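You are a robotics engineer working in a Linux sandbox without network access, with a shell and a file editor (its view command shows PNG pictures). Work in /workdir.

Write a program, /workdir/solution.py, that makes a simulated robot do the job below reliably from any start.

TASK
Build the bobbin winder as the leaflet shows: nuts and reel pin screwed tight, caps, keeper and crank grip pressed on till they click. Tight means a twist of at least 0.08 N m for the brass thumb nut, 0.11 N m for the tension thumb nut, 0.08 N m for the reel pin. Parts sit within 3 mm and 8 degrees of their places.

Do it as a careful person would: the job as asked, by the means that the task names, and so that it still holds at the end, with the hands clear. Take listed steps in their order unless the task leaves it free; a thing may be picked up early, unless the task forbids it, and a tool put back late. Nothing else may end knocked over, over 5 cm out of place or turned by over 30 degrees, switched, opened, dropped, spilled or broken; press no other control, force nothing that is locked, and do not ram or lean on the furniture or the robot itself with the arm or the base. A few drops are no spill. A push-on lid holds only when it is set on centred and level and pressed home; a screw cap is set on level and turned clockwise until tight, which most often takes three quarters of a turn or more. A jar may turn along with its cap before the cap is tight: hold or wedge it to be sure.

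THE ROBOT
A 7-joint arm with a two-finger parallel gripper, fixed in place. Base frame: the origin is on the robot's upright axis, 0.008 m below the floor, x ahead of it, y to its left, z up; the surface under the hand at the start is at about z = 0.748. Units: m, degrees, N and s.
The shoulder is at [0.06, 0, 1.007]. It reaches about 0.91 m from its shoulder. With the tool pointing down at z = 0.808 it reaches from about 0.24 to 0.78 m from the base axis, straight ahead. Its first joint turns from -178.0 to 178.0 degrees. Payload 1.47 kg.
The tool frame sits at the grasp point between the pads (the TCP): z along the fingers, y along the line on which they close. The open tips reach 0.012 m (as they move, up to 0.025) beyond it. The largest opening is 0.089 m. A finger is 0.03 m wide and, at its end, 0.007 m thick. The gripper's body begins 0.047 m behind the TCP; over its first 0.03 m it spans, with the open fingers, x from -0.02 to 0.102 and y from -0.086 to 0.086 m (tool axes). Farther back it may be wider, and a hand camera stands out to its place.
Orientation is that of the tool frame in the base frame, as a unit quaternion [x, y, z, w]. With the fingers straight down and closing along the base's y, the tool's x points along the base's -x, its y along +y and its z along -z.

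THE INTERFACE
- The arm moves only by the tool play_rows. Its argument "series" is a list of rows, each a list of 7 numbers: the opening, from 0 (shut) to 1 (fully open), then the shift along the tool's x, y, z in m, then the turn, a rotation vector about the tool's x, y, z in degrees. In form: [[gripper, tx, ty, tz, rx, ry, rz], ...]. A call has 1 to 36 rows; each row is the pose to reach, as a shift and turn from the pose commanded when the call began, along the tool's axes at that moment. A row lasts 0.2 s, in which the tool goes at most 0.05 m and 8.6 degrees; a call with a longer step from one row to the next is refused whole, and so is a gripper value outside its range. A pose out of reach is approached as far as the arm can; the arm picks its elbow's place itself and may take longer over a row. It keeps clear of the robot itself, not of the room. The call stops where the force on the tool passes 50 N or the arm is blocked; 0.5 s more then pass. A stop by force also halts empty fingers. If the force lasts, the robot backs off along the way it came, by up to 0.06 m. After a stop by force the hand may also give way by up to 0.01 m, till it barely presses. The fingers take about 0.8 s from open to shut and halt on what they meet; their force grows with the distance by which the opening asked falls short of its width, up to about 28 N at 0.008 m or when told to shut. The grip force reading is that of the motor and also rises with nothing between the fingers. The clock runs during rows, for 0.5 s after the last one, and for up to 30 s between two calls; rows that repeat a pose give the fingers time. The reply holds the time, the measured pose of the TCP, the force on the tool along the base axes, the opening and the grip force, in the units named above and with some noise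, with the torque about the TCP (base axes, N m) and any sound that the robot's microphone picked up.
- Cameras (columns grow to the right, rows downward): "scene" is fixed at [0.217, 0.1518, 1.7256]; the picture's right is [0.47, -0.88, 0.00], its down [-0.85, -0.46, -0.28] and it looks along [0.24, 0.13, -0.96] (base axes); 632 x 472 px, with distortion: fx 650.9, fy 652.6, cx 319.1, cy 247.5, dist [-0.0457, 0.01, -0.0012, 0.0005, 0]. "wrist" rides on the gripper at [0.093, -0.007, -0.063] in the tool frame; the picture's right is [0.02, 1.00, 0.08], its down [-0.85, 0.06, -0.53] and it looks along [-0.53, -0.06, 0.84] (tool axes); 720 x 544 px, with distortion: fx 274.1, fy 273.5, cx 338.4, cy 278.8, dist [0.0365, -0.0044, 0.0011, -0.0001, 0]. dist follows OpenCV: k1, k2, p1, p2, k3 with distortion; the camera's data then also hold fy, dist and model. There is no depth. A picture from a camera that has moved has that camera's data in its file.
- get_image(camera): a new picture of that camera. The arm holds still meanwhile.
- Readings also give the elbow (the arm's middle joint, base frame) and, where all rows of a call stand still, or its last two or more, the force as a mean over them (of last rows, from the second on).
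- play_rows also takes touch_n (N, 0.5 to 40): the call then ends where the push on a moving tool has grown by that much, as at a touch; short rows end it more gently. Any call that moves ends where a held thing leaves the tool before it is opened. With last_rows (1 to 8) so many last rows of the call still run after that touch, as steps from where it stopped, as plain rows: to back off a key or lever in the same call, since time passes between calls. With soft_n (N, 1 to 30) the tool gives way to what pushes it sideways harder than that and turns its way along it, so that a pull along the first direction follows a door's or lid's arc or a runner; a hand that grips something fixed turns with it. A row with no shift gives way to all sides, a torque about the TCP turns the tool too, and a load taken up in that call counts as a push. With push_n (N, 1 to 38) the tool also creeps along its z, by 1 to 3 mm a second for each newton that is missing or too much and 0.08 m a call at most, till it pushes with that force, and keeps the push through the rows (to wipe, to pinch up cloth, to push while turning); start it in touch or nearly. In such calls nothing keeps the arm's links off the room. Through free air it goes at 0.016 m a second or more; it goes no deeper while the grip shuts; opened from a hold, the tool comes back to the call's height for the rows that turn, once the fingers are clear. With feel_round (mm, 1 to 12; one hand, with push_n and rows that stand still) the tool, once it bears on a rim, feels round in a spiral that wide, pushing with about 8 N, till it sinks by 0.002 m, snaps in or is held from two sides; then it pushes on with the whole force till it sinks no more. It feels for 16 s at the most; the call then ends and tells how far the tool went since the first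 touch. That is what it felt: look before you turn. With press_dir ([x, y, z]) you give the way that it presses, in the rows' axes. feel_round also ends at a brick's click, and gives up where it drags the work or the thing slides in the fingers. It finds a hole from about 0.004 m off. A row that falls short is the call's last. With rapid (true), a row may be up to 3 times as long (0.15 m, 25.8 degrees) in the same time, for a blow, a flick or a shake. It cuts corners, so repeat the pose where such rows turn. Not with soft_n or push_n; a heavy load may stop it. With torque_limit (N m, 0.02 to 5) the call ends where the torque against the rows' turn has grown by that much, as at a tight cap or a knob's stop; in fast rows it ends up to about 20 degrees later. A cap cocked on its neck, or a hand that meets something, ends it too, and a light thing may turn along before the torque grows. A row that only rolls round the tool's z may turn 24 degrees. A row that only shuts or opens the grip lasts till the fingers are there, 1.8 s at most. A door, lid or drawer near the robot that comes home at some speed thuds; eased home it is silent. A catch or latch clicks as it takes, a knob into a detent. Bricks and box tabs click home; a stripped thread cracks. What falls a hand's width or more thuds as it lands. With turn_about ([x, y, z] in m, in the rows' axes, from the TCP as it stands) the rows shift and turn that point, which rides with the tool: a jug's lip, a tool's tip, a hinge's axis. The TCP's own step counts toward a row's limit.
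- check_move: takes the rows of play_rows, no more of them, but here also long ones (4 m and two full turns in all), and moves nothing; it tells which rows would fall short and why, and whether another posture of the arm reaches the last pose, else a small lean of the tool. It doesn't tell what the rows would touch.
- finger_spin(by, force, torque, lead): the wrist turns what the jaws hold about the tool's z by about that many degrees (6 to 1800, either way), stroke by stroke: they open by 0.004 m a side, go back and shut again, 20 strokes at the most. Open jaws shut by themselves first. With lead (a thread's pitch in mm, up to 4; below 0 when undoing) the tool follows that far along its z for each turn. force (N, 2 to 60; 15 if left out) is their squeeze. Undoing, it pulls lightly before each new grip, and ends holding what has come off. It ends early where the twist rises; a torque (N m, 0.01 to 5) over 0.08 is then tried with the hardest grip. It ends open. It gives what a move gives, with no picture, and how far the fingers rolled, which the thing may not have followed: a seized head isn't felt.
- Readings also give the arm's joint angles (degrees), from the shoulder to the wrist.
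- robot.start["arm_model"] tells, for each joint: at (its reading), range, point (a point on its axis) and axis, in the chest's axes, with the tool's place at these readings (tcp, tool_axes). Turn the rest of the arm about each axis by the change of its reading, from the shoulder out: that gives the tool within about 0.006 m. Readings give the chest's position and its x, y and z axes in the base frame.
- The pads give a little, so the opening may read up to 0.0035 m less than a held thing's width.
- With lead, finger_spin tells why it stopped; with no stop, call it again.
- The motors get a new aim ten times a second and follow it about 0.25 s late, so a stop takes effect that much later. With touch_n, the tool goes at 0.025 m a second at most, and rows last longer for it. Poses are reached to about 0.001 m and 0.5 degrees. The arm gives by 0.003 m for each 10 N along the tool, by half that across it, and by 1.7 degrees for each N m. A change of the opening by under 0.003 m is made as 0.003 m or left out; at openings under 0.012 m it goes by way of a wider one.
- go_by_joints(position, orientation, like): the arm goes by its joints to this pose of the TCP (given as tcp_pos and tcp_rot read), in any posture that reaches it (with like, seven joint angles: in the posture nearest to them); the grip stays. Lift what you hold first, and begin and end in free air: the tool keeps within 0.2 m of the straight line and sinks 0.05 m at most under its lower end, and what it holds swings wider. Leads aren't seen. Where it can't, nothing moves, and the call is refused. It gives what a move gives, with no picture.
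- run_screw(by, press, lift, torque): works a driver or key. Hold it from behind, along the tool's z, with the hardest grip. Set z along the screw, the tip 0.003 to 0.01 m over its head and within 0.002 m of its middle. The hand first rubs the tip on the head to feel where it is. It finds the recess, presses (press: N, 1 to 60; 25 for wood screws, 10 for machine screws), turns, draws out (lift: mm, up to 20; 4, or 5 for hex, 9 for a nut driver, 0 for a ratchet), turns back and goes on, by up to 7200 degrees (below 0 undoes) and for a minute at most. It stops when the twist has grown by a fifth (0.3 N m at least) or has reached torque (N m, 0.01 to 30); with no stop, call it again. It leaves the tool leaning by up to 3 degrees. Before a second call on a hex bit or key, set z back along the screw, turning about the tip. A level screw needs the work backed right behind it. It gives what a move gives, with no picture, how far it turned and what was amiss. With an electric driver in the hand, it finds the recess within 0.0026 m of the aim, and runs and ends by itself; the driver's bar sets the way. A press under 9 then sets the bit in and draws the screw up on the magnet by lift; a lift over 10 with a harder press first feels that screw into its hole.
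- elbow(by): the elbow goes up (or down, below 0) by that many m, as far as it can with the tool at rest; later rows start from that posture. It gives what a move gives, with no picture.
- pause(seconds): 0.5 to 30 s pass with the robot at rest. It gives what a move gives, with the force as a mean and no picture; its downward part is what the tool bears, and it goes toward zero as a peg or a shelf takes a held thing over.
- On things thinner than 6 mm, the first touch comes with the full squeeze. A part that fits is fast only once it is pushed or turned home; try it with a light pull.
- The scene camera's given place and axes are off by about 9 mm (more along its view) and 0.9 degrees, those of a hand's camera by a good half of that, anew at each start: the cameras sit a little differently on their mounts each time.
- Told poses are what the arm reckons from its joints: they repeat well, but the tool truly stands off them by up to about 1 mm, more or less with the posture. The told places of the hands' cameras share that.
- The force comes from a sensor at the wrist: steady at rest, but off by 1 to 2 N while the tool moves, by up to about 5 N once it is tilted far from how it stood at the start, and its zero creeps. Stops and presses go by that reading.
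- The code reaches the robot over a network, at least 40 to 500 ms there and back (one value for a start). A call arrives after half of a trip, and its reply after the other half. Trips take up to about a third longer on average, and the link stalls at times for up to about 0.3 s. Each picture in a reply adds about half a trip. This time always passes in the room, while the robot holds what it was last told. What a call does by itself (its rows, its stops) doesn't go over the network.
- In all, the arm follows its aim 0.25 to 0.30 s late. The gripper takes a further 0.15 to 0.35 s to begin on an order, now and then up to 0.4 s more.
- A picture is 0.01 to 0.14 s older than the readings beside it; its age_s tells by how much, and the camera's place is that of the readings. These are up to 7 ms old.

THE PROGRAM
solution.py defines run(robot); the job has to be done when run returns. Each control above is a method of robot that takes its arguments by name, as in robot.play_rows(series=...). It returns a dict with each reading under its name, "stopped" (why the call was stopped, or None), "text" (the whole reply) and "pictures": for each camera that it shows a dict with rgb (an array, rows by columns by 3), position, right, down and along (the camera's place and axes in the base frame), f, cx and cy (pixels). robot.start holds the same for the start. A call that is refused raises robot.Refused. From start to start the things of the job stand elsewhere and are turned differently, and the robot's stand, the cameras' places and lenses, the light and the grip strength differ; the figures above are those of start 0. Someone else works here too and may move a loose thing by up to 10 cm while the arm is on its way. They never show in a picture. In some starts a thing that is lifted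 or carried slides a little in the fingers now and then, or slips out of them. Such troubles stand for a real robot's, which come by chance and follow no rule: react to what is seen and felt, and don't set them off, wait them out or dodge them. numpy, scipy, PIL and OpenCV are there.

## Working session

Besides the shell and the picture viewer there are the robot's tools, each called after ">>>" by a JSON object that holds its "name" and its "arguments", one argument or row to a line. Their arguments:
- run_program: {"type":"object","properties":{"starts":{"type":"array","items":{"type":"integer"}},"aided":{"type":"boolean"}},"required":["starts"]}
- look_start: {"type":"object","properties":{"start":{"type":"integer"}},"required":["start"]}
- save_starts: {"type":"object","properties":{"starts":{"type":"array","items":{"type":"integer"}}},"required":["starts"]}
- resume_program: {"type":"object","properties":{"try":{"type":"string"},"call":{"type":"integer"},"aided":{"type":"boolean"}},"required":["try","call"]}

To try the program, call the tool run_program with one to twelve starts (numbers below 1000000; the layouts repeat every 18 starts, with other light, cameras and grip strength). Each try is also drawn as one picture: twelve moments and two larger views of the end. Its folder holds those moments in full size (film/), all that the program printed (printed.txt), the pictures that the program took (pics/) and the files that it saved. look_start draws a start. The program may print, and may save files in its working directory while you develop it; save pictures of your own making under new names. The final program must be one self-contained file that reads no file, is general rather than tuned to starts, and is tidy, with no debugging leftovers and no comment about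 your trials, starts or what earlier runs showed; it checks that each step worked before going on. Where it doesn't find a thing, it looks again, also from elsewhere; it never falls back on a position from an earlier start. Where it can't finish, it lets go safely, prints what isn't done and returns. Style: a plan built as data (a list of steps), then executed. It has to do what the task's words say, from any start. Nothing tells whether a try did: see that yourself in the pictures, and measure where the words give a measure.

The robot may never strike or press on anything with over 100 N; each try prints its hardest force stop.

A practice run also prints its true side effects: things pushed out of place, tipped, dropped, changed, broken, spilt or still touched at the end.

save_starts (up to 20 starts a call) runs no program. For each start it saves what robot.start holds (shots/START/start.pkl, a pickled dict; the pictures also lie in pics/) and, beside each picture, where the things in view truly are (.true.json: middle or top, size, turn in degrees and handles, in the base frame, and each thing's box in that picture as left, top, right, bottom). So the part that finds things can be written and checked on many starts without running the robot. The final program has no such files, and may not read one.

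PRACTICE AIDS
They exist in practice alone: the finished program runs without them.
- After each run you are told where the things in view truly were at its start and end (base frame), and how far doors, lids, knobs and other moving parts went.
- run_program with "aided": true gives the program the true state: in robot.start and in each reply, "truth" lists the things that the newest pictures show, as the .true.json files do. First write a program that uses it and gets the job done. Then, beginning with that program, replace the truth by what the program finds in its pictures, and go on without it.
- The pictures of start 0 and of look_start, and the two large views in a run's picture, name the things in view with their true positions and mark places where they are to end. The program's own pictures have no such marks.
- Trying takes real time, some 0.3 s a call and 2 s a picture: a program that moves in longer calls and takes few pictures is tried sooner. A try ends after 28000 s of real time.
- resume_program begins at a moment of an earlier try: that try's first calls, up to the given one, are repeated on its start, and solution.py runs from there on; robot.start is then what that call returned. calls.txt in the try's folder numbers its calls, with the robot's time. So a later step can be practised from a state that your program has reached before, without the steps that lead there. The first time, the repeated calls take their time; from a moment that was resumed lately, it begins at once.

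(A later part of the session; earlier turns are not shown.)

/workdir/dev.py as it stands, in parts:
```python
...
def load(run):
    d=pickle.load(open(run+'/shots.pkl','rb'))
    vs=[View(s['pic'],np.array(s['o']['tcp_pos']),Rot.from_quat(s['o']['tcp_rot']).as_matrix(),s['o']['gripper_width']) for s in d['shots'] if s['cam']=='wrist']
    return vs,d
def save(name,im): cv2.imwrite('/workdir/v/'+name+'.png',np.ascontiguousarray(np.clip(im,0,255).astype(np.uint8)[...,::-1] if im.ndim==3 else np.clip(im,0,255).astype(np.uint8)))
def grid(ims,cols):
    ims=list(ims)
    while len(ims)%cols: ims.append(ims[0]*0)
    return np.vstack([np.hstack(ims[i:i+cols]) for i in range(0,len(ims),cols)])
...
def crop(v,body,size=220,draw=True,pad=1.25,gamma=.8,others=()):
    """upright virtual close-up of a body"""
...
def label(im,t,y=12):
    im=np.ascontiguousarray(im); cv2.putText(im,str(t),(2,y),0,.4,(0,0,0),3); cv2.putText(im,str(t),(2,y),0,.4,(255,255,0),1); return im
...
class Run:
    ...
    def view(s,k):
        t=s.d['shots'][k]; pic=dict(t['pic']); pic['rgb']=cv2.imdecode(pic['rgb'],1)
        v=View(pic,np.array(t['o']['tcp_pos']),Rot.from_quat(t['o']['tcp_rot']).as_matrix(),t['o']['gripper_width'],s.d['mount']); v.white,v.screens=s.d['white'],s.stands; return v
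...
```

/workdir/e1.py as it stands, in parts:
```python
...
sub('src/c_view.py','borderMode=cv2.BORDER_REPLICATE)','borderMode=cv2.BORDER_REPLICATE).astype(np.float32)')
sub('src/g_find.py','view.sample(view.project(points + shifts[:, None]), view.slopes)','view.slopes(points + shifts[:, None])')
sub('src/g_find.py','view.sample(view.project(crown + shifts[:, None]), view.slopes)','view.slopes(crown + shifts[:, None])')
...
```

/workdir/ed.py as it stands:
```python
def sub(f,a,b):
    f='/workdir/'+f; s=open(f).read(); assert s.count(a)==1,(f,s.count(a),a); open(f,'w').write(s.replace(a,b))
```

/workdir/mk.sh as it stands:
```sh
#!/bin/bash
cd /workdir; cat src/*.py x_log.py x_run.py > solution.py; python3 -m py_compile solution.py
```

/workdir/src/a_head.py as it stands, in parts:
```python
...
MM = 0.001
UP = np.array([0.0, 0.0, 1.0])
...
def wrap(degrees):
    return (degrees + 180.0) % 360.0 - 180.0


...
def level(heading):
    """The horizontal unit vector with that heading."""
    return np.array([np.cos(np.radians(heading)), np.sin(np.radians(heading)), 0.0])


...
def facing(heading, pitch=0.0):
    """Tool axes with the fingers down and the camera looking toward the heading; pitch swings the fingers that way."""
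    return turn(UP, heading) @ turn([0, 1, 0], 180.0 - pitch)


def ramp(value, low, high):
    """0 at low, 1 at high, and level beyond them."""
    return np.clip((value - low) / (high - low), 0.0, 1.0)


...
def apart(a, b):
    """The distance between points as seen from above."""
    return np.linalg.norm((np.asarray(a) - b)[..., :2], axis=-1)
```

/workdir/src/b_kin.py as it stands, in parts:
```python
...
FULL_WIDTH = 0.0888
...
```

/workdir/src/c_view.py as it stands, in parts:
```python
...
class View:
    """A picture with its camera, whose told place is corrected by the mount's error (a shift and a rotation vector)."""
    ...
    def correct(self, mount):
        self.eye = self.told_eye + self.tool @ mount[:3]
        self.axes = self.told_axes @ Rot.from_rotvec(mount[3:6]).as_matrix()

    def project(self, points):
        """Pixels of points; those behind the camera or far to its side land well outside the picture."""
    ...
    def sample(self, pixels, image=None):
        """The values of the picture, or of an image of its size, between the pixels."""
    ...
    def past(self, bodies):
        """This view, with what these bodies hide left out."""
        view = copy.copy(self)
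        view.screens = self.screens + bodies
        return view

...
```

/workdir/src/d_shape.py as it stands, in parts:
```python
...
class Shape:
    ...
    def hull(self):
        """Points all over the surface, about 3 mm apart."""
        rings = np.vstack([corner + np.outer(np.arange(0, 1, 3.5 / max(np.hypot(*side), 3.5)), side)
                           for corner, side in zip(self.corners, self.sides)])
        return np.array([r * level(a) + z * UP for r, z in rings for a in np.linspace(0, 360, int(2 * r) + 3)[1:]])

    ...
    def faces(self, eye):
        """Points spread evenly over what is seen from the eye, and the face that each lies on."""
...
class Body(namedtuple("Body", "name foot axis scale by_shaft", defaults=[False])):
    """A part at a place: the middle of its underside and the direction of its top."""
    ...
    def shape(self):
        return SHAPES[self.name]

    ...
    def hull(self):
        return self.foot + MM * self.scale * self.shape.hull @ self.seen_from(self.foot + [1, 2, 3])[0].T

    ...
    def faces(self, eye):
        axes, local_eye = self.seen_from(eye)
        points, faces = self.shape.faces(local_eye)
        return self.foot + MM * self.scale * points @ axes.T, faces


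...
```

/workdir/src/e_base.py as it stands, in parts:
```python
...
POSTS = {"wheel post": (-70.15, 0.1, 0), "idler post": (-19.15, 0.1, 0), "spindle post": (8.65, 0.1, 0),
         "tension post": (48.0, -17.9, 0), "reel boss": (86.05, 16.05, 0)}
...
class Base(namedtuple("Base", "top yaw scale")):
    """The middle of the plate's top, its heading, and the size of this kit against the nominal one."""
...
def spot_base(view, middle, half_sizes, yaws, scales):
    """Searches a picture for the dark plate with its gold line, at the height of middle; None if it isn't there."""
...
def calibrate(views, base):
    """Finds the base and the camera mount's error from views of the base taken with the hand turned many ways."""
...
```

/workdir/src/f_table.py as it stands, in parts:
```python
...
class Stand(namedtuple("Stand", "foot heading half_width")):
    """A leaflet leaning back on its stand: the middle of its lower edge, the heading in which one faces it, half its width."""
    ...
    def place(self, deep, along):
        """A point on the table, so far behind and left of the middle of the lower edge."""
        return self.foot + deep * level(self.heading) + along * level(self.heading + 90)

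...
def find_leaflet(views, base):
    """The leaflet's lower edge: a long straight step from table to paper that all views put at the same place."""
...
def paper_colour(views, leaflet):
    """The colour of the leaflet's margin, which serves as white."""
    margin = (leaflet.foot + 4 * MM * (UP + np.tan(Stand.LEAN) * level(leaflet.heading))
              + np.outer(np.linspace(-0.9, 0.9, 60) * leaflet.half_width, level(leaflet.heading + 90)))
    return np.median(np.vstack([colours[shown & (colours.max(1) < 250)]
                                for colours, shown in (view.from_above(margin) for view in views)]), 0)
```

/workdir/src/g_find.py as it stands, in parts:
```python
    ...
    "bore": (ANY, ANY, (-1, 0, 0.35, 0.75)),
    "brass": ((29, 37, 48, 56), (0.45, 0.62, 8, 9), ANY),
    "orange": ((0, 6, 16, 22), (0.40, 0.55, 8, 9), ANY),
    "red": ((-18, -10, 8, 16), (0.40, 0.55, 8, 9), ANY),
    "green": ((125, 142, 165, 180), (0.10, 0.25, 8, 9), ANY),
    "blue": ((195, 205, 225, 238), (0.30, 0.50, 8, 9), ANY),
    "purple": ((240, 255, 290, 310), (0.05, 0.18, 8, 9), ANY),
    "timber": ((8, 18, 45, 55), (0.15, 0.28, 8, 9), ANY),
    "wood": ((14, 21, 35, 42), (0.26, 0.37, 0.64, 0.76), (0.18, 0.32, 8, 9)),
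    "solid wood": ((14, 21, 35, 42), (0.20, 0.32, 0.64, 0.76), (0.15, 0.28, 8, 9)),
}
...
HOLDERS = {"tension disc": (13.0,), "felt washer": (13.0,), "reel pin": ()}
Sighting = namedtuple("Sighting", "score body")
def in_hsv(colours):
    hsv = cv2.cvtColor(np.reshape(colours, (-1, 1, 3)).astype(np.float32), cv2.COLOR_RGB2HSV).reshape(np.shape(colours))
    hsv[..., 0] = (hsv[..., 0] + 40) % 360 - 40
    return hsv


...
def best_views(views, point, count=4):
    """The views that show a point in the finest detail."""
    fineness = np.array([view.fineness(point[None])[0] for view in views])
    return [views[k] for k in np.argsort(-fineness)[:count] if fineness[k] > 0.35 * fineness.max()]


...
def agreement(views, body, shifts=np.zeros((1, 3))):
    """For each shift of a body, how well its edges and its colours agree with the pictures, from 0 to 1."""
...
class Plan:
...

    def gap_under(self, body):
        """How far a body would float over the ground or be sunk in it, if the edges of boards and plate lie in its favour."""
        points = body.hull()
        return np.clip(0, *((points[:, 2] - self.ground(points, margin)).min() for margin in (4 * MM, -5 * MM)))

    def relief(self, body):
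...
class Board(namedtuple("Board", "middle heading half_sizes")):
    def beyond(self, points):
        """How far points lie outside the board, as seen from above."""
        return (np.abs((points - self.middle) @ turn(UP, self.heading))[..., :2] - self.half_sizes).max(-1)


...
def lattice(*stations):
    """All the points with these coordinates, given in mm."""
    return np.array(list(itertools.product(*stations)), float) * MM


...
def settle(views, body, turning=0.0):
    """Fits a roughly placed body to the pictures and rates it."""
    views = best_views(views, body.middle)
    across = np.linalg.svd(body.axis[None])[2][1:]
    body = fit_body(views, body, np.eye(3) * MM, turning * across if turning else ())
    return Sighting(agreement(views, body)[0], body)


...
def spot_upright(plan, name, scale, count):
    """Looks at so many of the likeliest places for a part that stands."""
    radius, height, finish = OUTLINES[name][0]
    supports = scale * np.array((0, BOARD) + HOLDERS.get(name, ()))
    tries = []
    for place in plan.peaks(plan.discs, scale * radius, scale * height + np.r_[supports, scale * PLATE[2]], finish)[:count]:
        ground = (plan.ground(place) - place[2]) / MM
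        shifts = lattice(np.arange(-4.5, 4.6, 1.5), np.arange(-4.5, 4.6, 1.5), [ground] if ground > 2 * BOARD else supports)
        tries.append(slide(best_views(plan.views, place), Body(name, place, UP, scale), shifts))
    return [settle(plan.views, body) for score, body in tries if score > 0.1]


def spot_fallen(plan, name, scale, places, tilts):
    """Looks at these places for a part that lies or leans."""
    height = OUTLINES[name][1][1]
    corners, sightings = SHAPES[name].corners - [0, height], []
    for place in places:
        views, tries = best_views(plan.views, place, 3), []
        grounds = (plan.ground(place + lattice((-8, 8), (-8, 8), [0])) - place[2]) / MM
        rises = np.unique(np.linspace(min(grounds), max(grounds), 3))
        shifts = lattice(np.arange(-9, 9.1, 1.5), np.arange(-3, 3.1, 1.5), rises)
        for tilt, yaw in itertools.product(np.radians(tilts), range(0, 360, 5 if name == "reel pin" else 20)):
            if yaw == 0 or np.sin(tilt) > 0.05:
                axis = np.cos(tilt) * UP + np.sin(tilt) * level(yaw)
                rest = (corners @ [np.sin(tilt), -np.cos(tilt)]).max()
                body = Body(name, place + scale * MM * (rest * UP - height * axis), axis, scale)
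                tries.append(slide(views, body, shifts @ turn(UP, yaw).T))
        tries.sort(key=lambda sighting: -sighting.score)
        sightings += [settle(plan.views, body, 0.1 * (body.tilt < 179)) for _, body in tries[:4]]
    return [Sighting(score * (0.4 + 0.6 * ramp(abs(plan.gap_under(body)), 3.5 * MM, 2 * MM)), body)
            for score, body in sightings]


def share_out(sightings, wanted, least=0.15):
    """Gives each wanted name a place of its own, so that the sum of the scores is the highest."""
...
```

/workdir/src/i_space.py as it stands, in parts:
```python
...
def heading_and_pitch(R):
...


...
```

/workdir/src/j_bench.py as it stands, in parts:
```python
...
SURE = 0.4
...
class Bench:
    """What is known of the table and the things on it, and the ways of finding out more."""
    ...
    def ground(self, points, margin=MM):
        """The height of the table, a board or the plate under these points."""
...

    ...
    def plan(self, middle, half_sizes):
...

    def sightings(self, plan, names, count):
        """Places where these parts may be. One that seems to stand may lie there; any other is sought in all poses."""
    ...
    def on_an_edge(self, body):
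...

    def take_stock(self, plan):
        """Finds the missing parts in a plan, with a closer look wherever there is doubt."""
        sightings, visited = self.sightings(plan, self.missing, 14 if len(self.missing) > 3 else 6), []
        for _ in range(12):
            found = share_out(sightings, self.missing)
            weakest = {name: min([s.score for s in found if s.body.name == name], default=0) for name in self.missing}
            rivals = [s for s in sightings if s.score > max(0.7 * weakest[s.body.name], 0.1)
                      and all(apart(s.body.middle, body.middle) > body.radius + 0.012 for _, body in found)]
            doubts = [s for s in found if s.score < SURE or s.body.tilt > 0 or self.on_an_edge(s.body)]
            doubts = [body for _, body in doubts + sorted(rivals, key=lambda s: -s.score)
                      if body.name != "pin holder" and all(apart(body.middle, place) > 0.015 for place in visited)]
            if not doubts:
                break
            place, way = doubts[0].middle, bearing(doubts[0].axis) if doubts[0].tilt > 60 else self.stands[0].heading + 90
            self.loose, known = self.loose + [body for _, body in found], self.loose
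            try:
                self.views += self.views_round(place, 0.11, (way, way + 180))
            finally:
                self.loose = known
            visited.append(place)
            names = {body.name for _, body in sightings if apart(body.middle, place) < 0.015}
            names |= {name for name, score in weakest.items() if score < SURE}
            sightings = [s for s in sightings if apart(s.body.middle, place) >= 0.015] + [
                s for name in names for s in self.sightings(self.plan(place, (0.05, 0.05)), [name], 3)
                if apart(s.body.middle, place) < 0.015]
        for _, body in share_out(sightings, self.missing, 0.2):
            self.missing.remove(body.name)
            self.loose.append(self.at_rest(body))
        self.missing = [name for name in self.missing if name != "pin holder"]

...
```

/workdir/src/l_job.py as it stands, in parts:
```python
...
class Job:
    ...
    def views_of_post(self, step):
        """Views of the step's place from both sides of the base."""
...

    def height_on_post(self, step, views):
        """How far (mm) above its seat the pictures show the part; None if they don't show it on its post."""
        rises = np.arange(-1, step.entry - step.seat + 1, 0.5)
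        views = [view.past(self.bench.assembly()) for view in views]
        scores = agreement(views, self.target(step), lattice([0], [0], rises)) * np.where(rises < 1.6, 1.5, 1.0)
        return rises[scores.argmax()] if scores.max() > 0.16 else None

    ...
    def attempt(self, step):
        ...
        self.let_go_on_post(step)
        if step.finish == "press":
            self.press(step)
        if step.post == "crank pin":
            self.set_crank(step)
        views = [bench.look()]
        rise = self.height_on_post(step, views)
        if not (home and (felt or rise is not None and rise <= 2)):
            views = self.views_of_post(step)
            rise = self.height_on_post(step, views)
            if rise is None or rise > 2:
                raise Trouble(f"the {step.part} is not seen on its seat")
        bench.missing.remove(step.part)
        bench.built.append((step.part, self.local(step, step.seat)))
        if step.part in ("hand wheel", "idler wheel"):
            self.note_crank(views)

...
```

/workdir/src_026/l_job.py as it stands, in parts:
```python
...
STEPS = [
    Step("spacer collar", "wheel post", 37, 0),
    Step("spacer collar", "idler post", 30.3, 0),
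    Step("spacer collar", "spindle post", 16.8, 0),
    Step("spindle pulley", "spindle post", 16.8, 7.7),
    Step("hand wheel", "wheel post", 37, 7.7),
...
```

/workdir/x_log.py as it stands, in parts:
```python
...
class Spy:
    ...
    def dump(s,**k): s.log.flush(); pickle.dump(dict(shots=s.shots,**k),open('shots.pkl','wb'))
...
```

```bash
cd /workdir && cat >> dev.py <<'E'
def clean_views(run,a=0,b=9999):
    """views from a clean run's pics (tool pose derived from the camera)"""
    out=[]; P0=json.load(open(f'/workdir/runs/{run}/pics/000_wrist.json')); ax=lambda p:Rot.from_matrix(np.column_stack([p[k] for k in('right','down','along')])).as_matrix()
    M=facing(0).T@ax(P0)
    for f in sorted(glob.glob(f'/workdir/runs/{run}/pics/*_wrist.json'),key=lambda f:int(os.path.basename(f).split('_')[0])):
        n=int(os.path.basename(f).split('_')[0])
        if max(a,1)<=n<=b:
            p=json.load(open(f)); p['rgb']=cv2.imread(f[:-4]+'png')[...,::-1].copy(); R=ax(p)@M.T
            v=View(p,np.array(p['position'])-R@[.093,-.007,-.063],R,FULL_WIDTH); v.n=n; out.append(v)
    return out
E
python3 - <<'E'
from dev import *
vs=clean_views('027_start3014',0,200); print([v.n for v in vs][:12],heading_and_pitch(vs[0].tool))
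base=spot_base(vs[0],0.5*level(0)+.758*UP,(.45,.55),range(0,180,3),(.92,1,1.08)); base,mount,ag=calibrate(vs[:7],base); lf=find_leaflet(vs[:7],base); w=paper_colour(vs[:7],lf); print(base,w)
for v in vs: v.correct(mount); v.white=w; v.screens=[lf]
b=Body('idler wheel',np.array([.49,-.278,base.table]),UP,base.scale)
for v in best_views([v for v in vs if v.n<100],b.middle):
    p,fa=b.faces(v.eye); fi=np.array(b.shape.finishes)[fa]; hsv=in_hsv(v.sample(v.project(p))/v.white); print(v.n,np.median(hsv[fi=='orange'],0))
base=base._replace(yaw=163+wrap(2*(base.yaw-163))/2)
t=Body('spacer collar',base.place(POSTS['wheel post']),UP,base.scale); rises=np.arange(-1,9,.5)
for ns in ((166,),(170,174)):
    print(agreement([v.past([t._replace(name='wheel post')]) for v in vs if v.n in ns],t,lattice([0],[0],rises)))
E
grep -h -B0 "onpost\|STEP" runs/02[3-6]*/log.txt | python3 -c "
import sys,collections,numpy as np
d=collections.defaultdict(list); cur=None; last=None
for l in sys.stdin:
    if 'STEP' in l:
        if last and last[1]<=2: d[cur].append(last)
        cur=l[7:-1]; last=None
    elif 'onpost' in l: last=[float(x) for x in l.split()[2:4]]
for k,a in d.items(): a=np.array(a); print(k,len(a),np.sort(a[:,0])[:4],np.median(a[:,0]),'rise',np.sort(a[:,1])[-3:])
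"
```

```text
[3, 5, 8, 10, 13, 15, 17, 27, 29, 32, 35, 37] (np.float64(-20.058041285003895), np.float64(-0.008871572452352343))
Base(top=array([ 0.42, -0.17,  0.76]), yaw=np.float64(163.3393832045391), scale=np.float64(1.0237410855948843)) [164. 165. 156.]
40 [-2.27  0.6   0.89]
37 [-2.91  0.56  0.86]
50 [-2.14  0.61  0.82]
13 [-1.58  0.59  0.85]
[0.15 0.16 0.22 0.26 0.27 0.28 0.26 0.24 0.21 0.18 0.15 0.16 0.15 0.18 0.21 0.23 0.24 0.24 0.22 0.22]
[0.11 0.12 0.11 0.11 0.11 0.1  0.1  0.09 0.08 0.08 0.08 0.08 0.09 0.09 0.1  0.11 0.1  0.09 0.09 0.09]
spacer collar 118 [0.35 0.4  0.43 0.46] 0.81 rise [1.  1.5 1.5]
spindle pulley 38 [0.56 0.59 0.63 0.65] 0.765 rise [1. 1. 1.]
hand wheel 38 [0.62 0.78 0.94 1.03] 1.1549999999999998 rise [1.  1.  1.5]
idler wheel 37 [0.61 0.65 0.66 0.68] 0.84 rise [1. 1. 1.]
brass thumb nut 38 [0.18 0.3  0.49 0.6 ] 0.78 rise [1. 1. 1.]
idler cap 38 [0.03 0.04 0.42 0.46] 0.845 rise [1. 1. 1.]
crank grip 35 [0.47 0.48 0.49 0.52] 0.69 rise [1.5 1.5 1.5]
bobbin 35 [0.78 0.78 0.83 0.83] 0.92 rise [0.5 0.5 1.5]
bobbin keeper 33 [0.03 0.04 0.47 0.5 ] 0.8 rise [1.5 1.5 1.5]
tension disc 61 [0.36 0.48 0.48 0.55] 0.81 rise [1.5 1.5 1.5]
tension spring 29 [0.22 0.36 0.36 0.41] 0.55 rise [1.5 1.5 1.5]
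tension thumb nut 29 [0.06 0.2  0.24 0.24] 0.62 rise [0.5 0.5 0.5]
reel pin 26 [0.52 0.54 0.67 0.71] 0.875 rise [1.5 1.5 1.5]
felt washer 25 [0.98 0.99 1.02 1.03] 1.1 rise [1. 1. 1.]
thread reel 24 [0.98 1.02 1.02 1.03] 1.21 rise [1.  1.5 1.5]
reel cap 23 [0.58 0.62 0.63 0.64] 0.99 rise [1.  1.5 1.5]
```

```bash
cd /workdir && cp -r src src_027 && python3 - <<'E'
from ed import sub
G='src/g_find.py'
sub(G,'(29, 37, 48, 56)','(28, 36, 50, 58)')
sub(G,'(0, 6, 16, 22)','(-16, -6, 19, 25)')
sub(G,'(-18, -10, 8, 16)','(-27, -17, 14, 22)')
sub(G,'(125, 142, 165, 180)','(120, 138, 170, 186)')
sub(G,'(195, 205, 225, 238)','(195, 205, 231, 243)')
sub(G,'(240, 255, 290, 310)','(237, 252, 296, 316)')
sub(G,'"wood": ((14, 21, 35, 42), (0.26','"wood": ((13, 20, 36, 43), (0.26')
sub(G,'((14, 21, 35, 42), (0.20','((13, 20, 36, 43), (0.20')
sub(G,'''    def gap_under(self, body):
        """How far a body would float over the ground or be sunk in it, if the edges of boards and plate lie in its favour."""
        points = body.hull()
        return np.clip(0, *((points[:, 2] - self.ground(points, margin)).min() for margin in (4 * MM, -5 * MM)))
''','''    def grounded(self, sighting):
        """Marks a sighting down if its part would float or be sunk, even with the edges of boards and plate in its favour."""
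        points = sighting.body.hull()
        gap = np.clip(0, *((points[:, 2] - self.ground(points, margin)).min() for margin in (4 * MM, -5 * MM)))
        return sighting._replace(score=sighting.score * (0.4 + 0.6 * ramp(abs(gap), 3.5 * MM, 2 * MM)))
''')
sub(G,'''    return [Sighting(score * (0.4 + 0.6 * ramp(abs(plan.gap_under(body)), 3.5 * MM, 2 * MM)), body)
            for score, body in sightings]''','''    return [plan.grounded(sighting) for sighting in sightings]''')
sub(G,'''    return [settle(plan.views, body) for score, body in tries if score > 0.1]''','''    sightings = [settle(plan.views, body) for score, body in tries if score > 0.1]
    return sightings if name in (*HOLDERS, "pin holder") else [plan.grounded(sighting) for sighting in sightings]''')
J='src/l_job.py'
sub(J,'def height_on_post(self, step, views):','def height_on_post(self, step, views, least=0.16):')
sub(J,'if scores.max() > 0.16 else None','if scores.max() > least else None')
sub(J,'''            views = self.views_of_post(step)
            rise = self.height_on_post(step, views)''','''            views = self.views_of_post(step)
            rise = self.height_on_post(step, views, 0.16 if home or step.finish == "screw" else 0.28)''')
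E
cat > t55.py <<'E'
"""replay first survey sightings: t55.py SRCDIR part nparts"""
import sys,glob
from dev import *
for _f in sorted(glob.glob(f'/workdir/{sys.argv[1]}/*.py')): exec(compile(open(_f).read(),_f,'exec'))
seen={}
for f in sorted(glob.glob('runs/02[1-6]_*/shots.pkl')): seen[f.split('start')[1].split('/')[0]]=int(f[5:8])
for st,n in list(seen.items())[int(sys.argv[2])::int(sys.argv[3])]:
    try: r=Run(n,st); S=r.d['states'][0]
    except Exception: continue
    t0=time.time(); b=Bench(None); b.base=Base(*S['base']); b.stands=[Stand(*t) for t in S['stands']]; b.boards=[Board(*t) for t in S['boards']]
    b.views=[r.view(k) for k,s in enumerate(r.d['shots'][:21]) if k>=7]; names=[s.part for s in STEPS]+['pin holder']
    sg=b.sightings(b.plan(b.stands[0].place(-0.11, 0), (0.27, 0.40)),names,14); L=[Body(*t) for t in S['loose']]
    true=lambda B:any(o.name==B.name and apart(o.middle,B.middle)<.006 for o in L)
    found=share_out(sg,names); sh=lambda n:''.join(w[:4] for w in n.split()[-2:])
    low=[(sh(o.name),round(max([s.score for s in sg if s.body.name==o.name and apart(o.middle,s.body.middle)<.006],default=0),2)) for o in L if o.name!='pin holder']
    fp=sorted({(round(s.score,2),sh(s.body.name)) for s in sg if not true(s.body) and s.body.name!='pin holder' and all(apart(o.middle,s.body.middle)>.012 for o in L)})[-2:]
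    print(st,'WRONG' ,[(sh(s.body.name),round(s.score,2)) for s in found if not true(s.body) and s.body.name!='pin holder'],'low',[x for x in low if x[1]<.3],'fp',fp,flush=True)
E
(python3 t55.py src 0 1 > v/new.txt 2>&1 & python3 t55.py src_027 0 1 > v/old.txt 2>&1; wait) > /dev/null 2>&1 &
sleep 570; wc -l v/new.txt v/old.txt
```

```text
  16 v/new.txt
  15 v/old.txt
  31 total
```

```bash
cd /workdir && sleep 575; wc -l v/new.txt v/old.txt
```

```text
  34 v/new.txt
  33 v/old.txt
  67 total
```

```bash
cd /workdir && for i in $(seq 57); do pgrep -f t55.py >/dev/null || break; sleep 10; done; paste -d'\n' v/old.txt v/new.txt | sed "s/np.float64//g; s/[][(),']//g; s/0\././g" | awk 'NR%2{a=$0;next}{if(a==$0)print "= "$0; else print "- "a"\n+ "$0}' | cut -c1-150
```

```text
= 54 WRONG crangrip .66 low crangrip .02 fp .65 crangrip .66 crangrip
- 56 WRONG crangrip .48 low  fp .44 crangrip .48 crangrip
+ 56 WRONG crangrip .48 low  fp .45 crangrip .48 crangrip
- 58 WRONG  low idlecap .15 fp .26 crangrip .28 tensdisc
+ 58 WRONG  low  fp .27 crangrip .28 tensdisc
- 61 WRONG  low  fp .17 tensdisc .18 reelcap
+ 61 WRONG  low  fp .18 feltwash .18 reelcap
- 62 WRONG  low  fp .19 reelcap .19 thumnut
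+ 62 WRONG  low  fp .18 feltwash .19 thumnut
= 64 WRONG spaccoll .54 low  fp .43 spaccoll .54 spaccoll
= 67 WRONG crangrip .48 low crangrip .17 fp .37 crangrip .48 crangrip
- 70 WRONG crangrip .7 low  fp .53 crangrip .7 crangrip
+ 70 WRONG crangrip .71 low  fp .53 crangrip .71 crangrip
= 75 WRONG crangrip .48 low  fp .38 bobbkeep .48 crangrip
= 77 WRONG  low  fp .24 reelcap .24 tensspri
- 89 WRONG  low  fp .21 crangrip .22 crangrip
+ 89 WRONG  low  fp .17 crangrip .22 crangrip
= 72 WRONG  low  fp .26 tensdisc .28 tensdisc
= 73 WRONG  low  fp .33 tensdisc .34 tensdisc
= 74 WRONG  low  fp .22 spaccoll .24 spaccoll
= 78 WRONG  low  fp .14 reelcap .17 crangrip
= 81 WRONG crangrip .44 low  fp .41 crangrip .44 crangrip
= 83 WRONG spaccoll .43 low  fp .43 spaccoll .45 tensdisc
= 85 WRONG  low  fp .19 bobbkeep .2 bobbkeep
= 86 WRONG  low  fp .2 reelcap .23 reelcap
= 87 WRONG  low  fp .28 tensdisc .31 tensdisc
= 905 WRONG  low  fp .24 crangrip .25 reelcap
- 103 WRONG  low  fp .19 tensdisc .2 reelcap
+ 103 WRONG spaccoll .23 tensspri .58 low  fp .2 reelcap .23 spaccoll
= 1035 WRONG  low  fp .22 tensdisc .24 crangrip
= 1052 WRONG  low  fp .15 crangrip .19 reelcap
- 90 WRONG  low  fp .12 reelcap .16 reelcap
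+ 90 WRONG  low  fp .16 reelcap .21 feltwash
= 91 WRONG  low  fp .19 tensspri .23 tensspri
= 911 WRONG  low  fp .29 spaccoll .35 tensdisc
- 922 WRONG  low idlecap .2 fp .21 tensdisc .29 tensdisc
+ 922 WRONG  low idlecap .29 fp .21 tensdisc .29 tensdisc
- 924 WRONG crangrip .21 low crangrip .2 fp .18 crangrip .21 tensdisc
+ 924 WRONG crangrip .22 low crangrip .2 fp .19 crangrip .21 tensdisc
- 933 WRONG  low  fp .17 reelcap .36 tensdisc
+ 933 WRONG  low  fp .15 reelcap .36 tensdisc
= 975 WRONG  low  fp .26 reelcap .27 reelcap
= 110 WRONG spaccoll .48 low  fp .45 spaccoll .48 spaccoll
= 1803 WRONG  low  fp .3 reelcap .33 reelcap
= 1833 WRONG  low  fp .18 reelcap .19 tensdisc
- 1845 WRONG  low  fp .26 crangrip .32 crangrip
+ 1845 WRONG  low  fp .27 crangrip .32 crangrip
= 1847 WRONG  low  fp .44 tensdisc .52 tensdisc
= 1854 WRONG  low  fp .27 tensdisc .28 tensdisc
- 1891 WRONG  low  fp .18 crangrip .23 tensdisc
+ 1891 WRONG  low  fp .19 feltwash .23 tensdisc
- 1810 WRONG  low  fp .17 reelcap .18 reelcap
+ 1810 WRONG  low  fp .11 tensdisc .13 thumnut
= 1861 WRONG  low  fp .19 tensdisc .2 reelcap
= 1879 WRONG  low  fp .15 tensdisc .16 reelcap
```

```bash
cd /workdir && cat > t56.py <<'E'
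from dev import *
seen={}; ims=[]
for f in sorted(glob.glob('runs/02[1-6]_*/shots.pkl')): seen[f.split('start')[1].split('/')[0]]=int(f[5:8])
for a in sys.argv[2:]:
    st,name=a.split(':'); r=Run(seen[st],st); S=r.d['states'][0]
    b=Bench(None); b.base=Base(*S['base']); b.stands=[Stand(*t) for t in S['stands']]; b.boards=[Board(*t) for t in S['boards']]
    b.views=[r.view(k) for k,s in enumerate(r.d['shots'][:21]) if k>=7]; names=[s.part for s in STEPS if s.part==name]
    sg=b.sightings(b.plan(b.stands[0].place(-0.11, 0), (0.27, 0.40)),names,14)
    T=[np.array(t['centre']) for s in r.d['shots'][:30] for t in s['truth'] or [] if t['name']==name]
    for s in share_out(sg,names+[name]):
        ok=any(apart(t,s.body.middle)<.006 for t in T)
        print(st,name,'%.2f'%s.score,ok,(s.body.middle*1e3).round(),'tilt %.0f'%s.body.tilt,'low %.1f'%((s.body.hull()[:,2].min()-b.base.table)*1e3),'board %.0f'%(min(x.beyond(s.body.middle) for x in b.boards)*1e3))
        if not ok or s.score<.35: ims.append(label(crop(best_views(b.views,s.body.middle)[0],s.body,220,False,2.5),f'{st} {name} {ok} {s.score:.2f}'))
pickle.dump(ims,open(f'v/{sys.argv[1]}.pkl','wb'))
E
python3 t56.py p "103:spacer collar" "64:spacer collar" "83:spacer collar" "110:spacer collar" "1847:tension disc" > v/p.txt & python3 t56.py q "75:crank grip" "81:crank grip" "70:crank grip" "83:tension disc" "56:crank grip"; wait; cat v/p.txt; python3 -c "
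from dev import *
save('a',grid(sum((pickle.load(open(f'v/{x}.pkl','rb')) for x in 'pq'),[]),6))"
```

```text
75 crank grip 0.20 False [427. 468. 749.] tilt 94 low 5.7 board -7
75 crank grip 0.48 True [498. 101. 743.] tilt 88 low -0.5 board 89
81 crank grip 0.44 True [223. 380. 756.] tilt 89 low 4.4 board -41
81 crank grip 0.35 False [231. 421. 756.] tilt 85 low 4.5 board -22
70 crank grip 0.16 False [691. 147. 753.] tilt 95 low 4.2 board -25
70 crank grip 0.71 True [618. 264. 748.] tilt 88 low -0.6 board 106
83 tension disc 0.61 True [589.   2. 758.] tilt 0 low 13.4 board -33
83 tension disc 0.56 True [538.  50. 758.] tilt 0 low 12.6 board -34
83 tension disc 0.50 False [329. 141. 751.] tilt 0 low 6.4 board 116
56 crank grip 0.23 False [ 315. -238.  748.] tilt 0 low -0.2 board 120
56 crank grip 0.48 True [ 237. -244.  743.] tilt 89 low -0.6 board 139
103 spacer collar 0.85 True [721. 519. 738.] tilt 15 low 0.5 board 44
103 spacer collar 0.60 True [495. 322. 735.] tilt 0 low -0.4 board 85
103 spacer collar 0.55 True [611. 553. 735.] tilt 0 low -0.0 board 30
103 spacer collar 0.27 False [627. 364. 737.] tilt 19 low 0.1 board 34
64 spacer collar 0.42 True [257. 126. 753.] tilt 14 low -0.3 board 14
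64 spacer collar 0.54 False [ 581. -519.  755.] tilt 93 low 0.1 board 122Traceback (most recent call last):
  File "/workdir/t56.py", line 13, in <module>
    if not ok or s.score<.35: ims.append(label(crop(best_views(b.views,s.body.middle)[0],s.body,220,False,2.5),f'{st} {name} {ok} {s.score:.2f}'))
                                                    ~~~~~~~~~~~~~~~~~~~~~~~~~~~~~~~~~^^^
IndexError: list index out of range
Traceback (most recent call last):
  File "<string>", line 3, in <module>
    save('a',grid(sum((pickle.load(open(f'v/{x}.pkl','rb')) for x in 'pq'),[]),6))
                  ~~~^^^^^^^^^^^^^^^^^^^^^^^^^^^^^^^^^^^^^^^^^^^^^^^^^^^^^^^^^
  File "<string>", line 3, in <genexpr>
    save('a',grid(sum((pickle.load(open(f'v/{x}.pkl','rb')) for x in 'pq'),[]),6))
                                   ~~~~^^^^^^^^^^^^^^^^^^^
FileNotFoundError: [Errno 2] No such file or directory: 'v/p.pkl'
```

View /workdir/v/a.png

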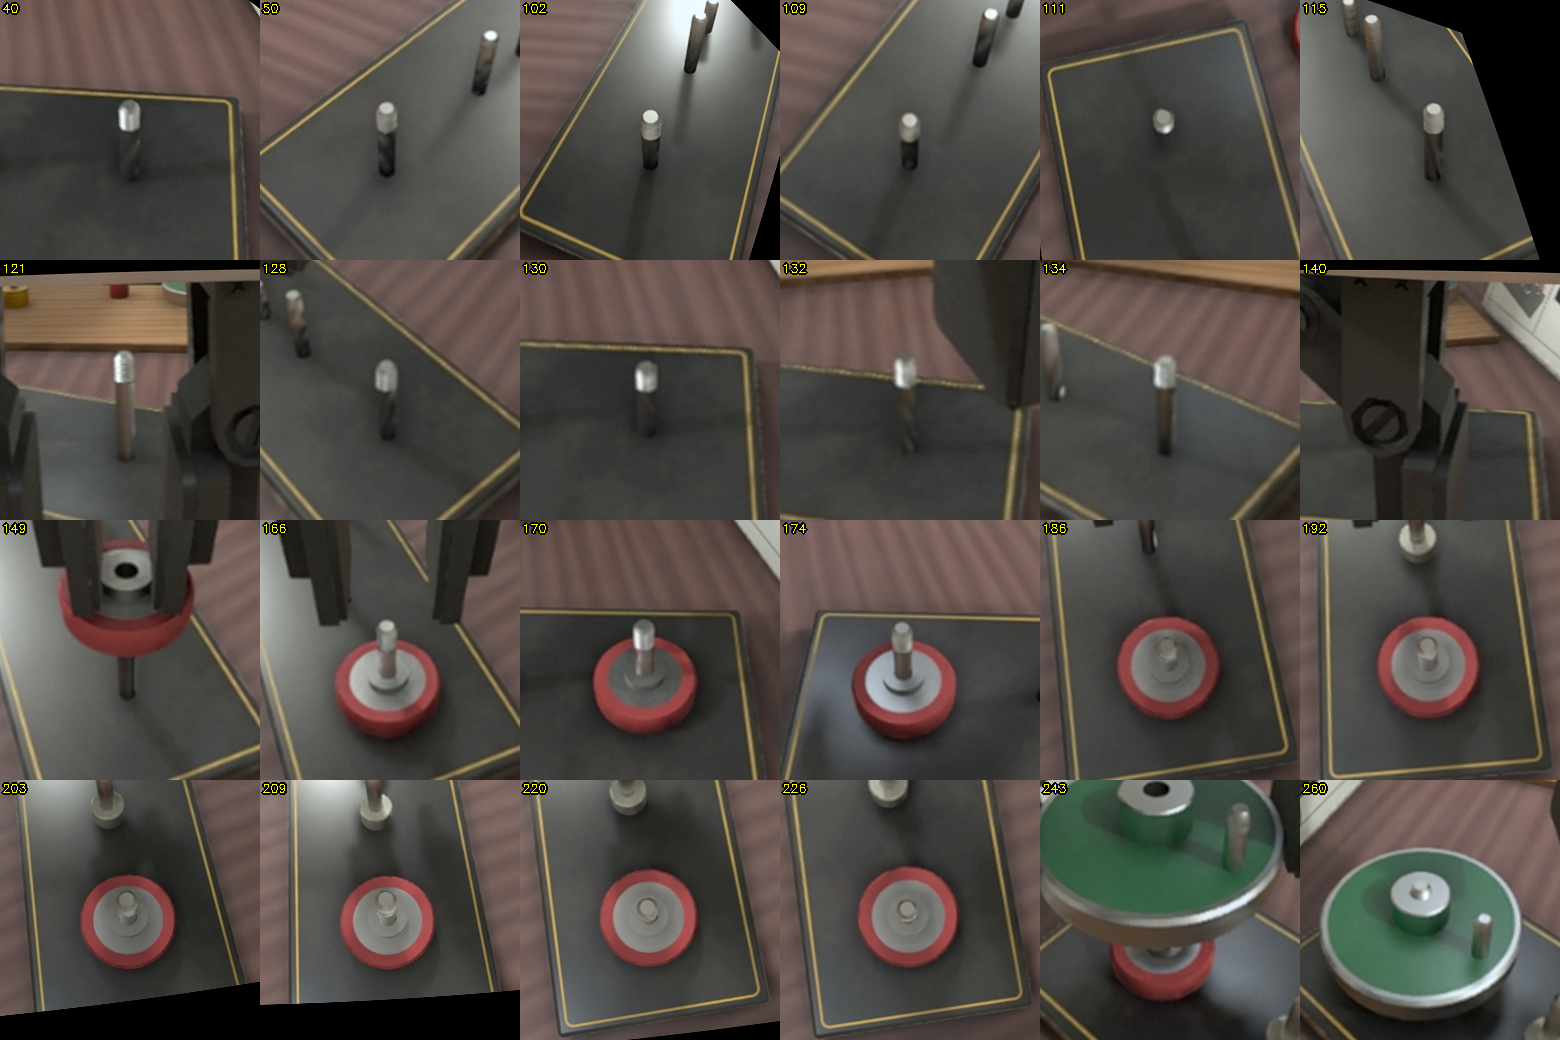

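```bash
cd /workdir && sed -i "s/crop(best_views(b.views,s.body.middle)\[0\]/crop(nearest(b.views,s.body.middle,1)[0]/; s/,'board %.0f'/,'vis',[round(float(v.sees(s.body.edges(v.eye)[0]).mean()),2) for v in best_views(b.views,s.body.middle)],'stand',[round(float(x.distance(s.body.middle))*1e3) for x in b.stands],'board %.0f'/" t56.py; python3 t56.py p "64:spacer collar" "83:spacer collar"  > v/p.txt & python3 t56.py r "110:spacer collar" "1847:tension disc" "103:tension spring"; wait; cat v/p.txt; python3 -c "
from dev import *
save('a',grid(sum((pickle.load(open(f'v/{x}.pkl','rb')) for x in 'prq'),[]),6))"
```

```text
110 spacer collar 0.62 True [ 336. -145.  740.] tilt 0 low 0.3 vis [1.0, 1.0, 1.0, 1.0] stand [205, 533] board 24
110 spacer collar 0.59 True [ 314. -179.  740.] tilt 0 low 0.2 vis [1.0, 1.0, 1.0, 1.0] stand [223, 507] board 61
110 spacer collar 0.43 False [ 486. -680.  743.] tilt 41 low -0.0 vis [0.61, 0.74] stand [172, 1] board 112
110 spacer collar 0.37 True [259.  -4. 745.] tilt 39 low 1.3 vis [1.0, 1.0, 1.0, 1.0] stand [298, 689] board 5
1847 tension disc 0.70 True [588.   3. 759.] tilt 0 low 14.5 vis [1.0, 1.0, 1.0] stand [234, 258] board -32
1847 tension disc 0.56 False [330. 143. 757.] tilt 0 low 11.8 vis [1.0, 1.0, 1.0, 1.0] stand [309, 509] board 114
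1847 tension disc 0.68 True [537.  50. 759.] tilt 0 low 14.3 vis [1.0, 0.78, 1.0, 1.0] stand [231, 300] board -34
103 tension spring 0.58 False [721. 517. 737.] tilt 0 low -0.0 vis [1.0] stand [43, 626] board 44
103 tension spring 0.43 True [648. 244. 737.] tilt 0 low -0.4 vis [1.0, 1.0, 1.0, 1.0] stand [43, 354] board 146
64 spacer collar 0.42 True [257. 126. 753.] tilt 14 low -0.3 vis [1.0, 1.0, 1.0, 1.0] stand [317, 707] board 14
64 spacer collar 0.54 False [ 581. -519.  755.] tilt 93 low 0.1 vis [] stand [183, -4] board 122
64 spacer collar 0.55 True [505. -51. 752.] tilt 0 low 0.0 vis [1.0, 1.0, 1.0, 1.0] stand [74, 468] board 61
64 spacer collar 0.54 True [ 239. -230.  752.] tilt 0 low 0.4 vis [1.0, 1.0, 1.0] stand [323, 426] board 50
83 spacer collar 0.44 True [216. 391. 751.] tilt 40 low -0.1 vis [1.0, 1.0, 1.0, 1.0] stand [231, 753] board 5
83 spacer collar 0.49 True [461. 375. 747.] tilt 0 low -0.4 vis [1.0, 1.0, 1.0, 1.0] stand [60, 541] board 41
83 spacer collar 0.43 True [200. 265. 748.] tilt 14 low -0.6 vis [1.0, 1.0, 1.0, 1.0] stand [311, 715] board 17
83 spacer collar 0.29 False [440. 125. 749.] tilt 21 low -0.4 vis [1.0, 1.0, 1.0, 1.0] stand [242, 446] board 89
```

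View /workdir/v/a.png

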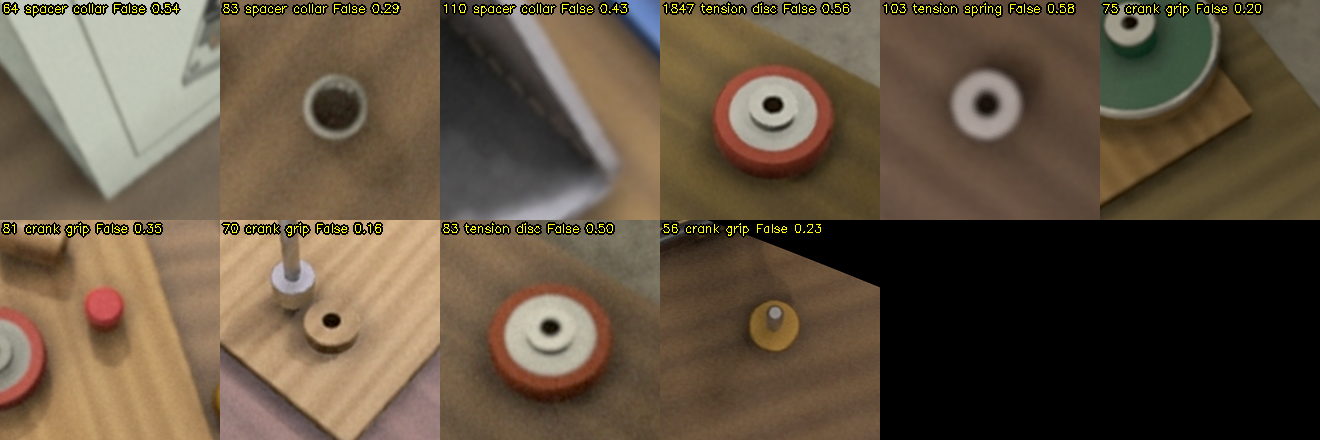

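```bash
cd /workdir && python3 - <<'E'
from ed import sub
G='src/g_find.py'
sub(G,'''        """Marks a sighting down if its part would float or be sunk, even with the edges of boards and plate in its favour."""
        points = sighting.body.hull()
''','''        """Marks a sighting down if its part would be inside something, or would float or be sunk wherever the edges lie."""
        points, free = sighting.body.hull(), self.allowed(sighting.body.middle)
''')
sub(G,'(0.4 + 0.6 * ramp(abs(gap)','(0.4 + 0.6 * free * ramp(abs(gap)')
B='src/j_bench.py'
sub(B,'''            doubts = [s for s in found if s.score < SURE or s.body.tilt > 0 or self.on_an_edge(s.body)]''','''            doubts = [s for s in found if s.score < SURE or s.body.tilt > 0 or self.on_an_edge(s.body)
                      or len(best_views(self.views, s.body.middle)) < 2]''')
sub(B,'for _ in range(12):','for _ in range(14):')
E
python3 t56.py r "110:spacer collar" | cut -c1-60; ./mk.sh
```

```text
110 spacer collar 0.62 True [ 336. -145.  740.] tilt 0 low 0
110 spacer collar 0.59 True [ 314. -179.  740.] tilt 0 low 0
110 spacer collar 0.37 True [259.  -4. 745.] tilt 39 low 1.3
110 spacer collar 0.31 False [ 168. -514.  743.] tilt 11 low
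```

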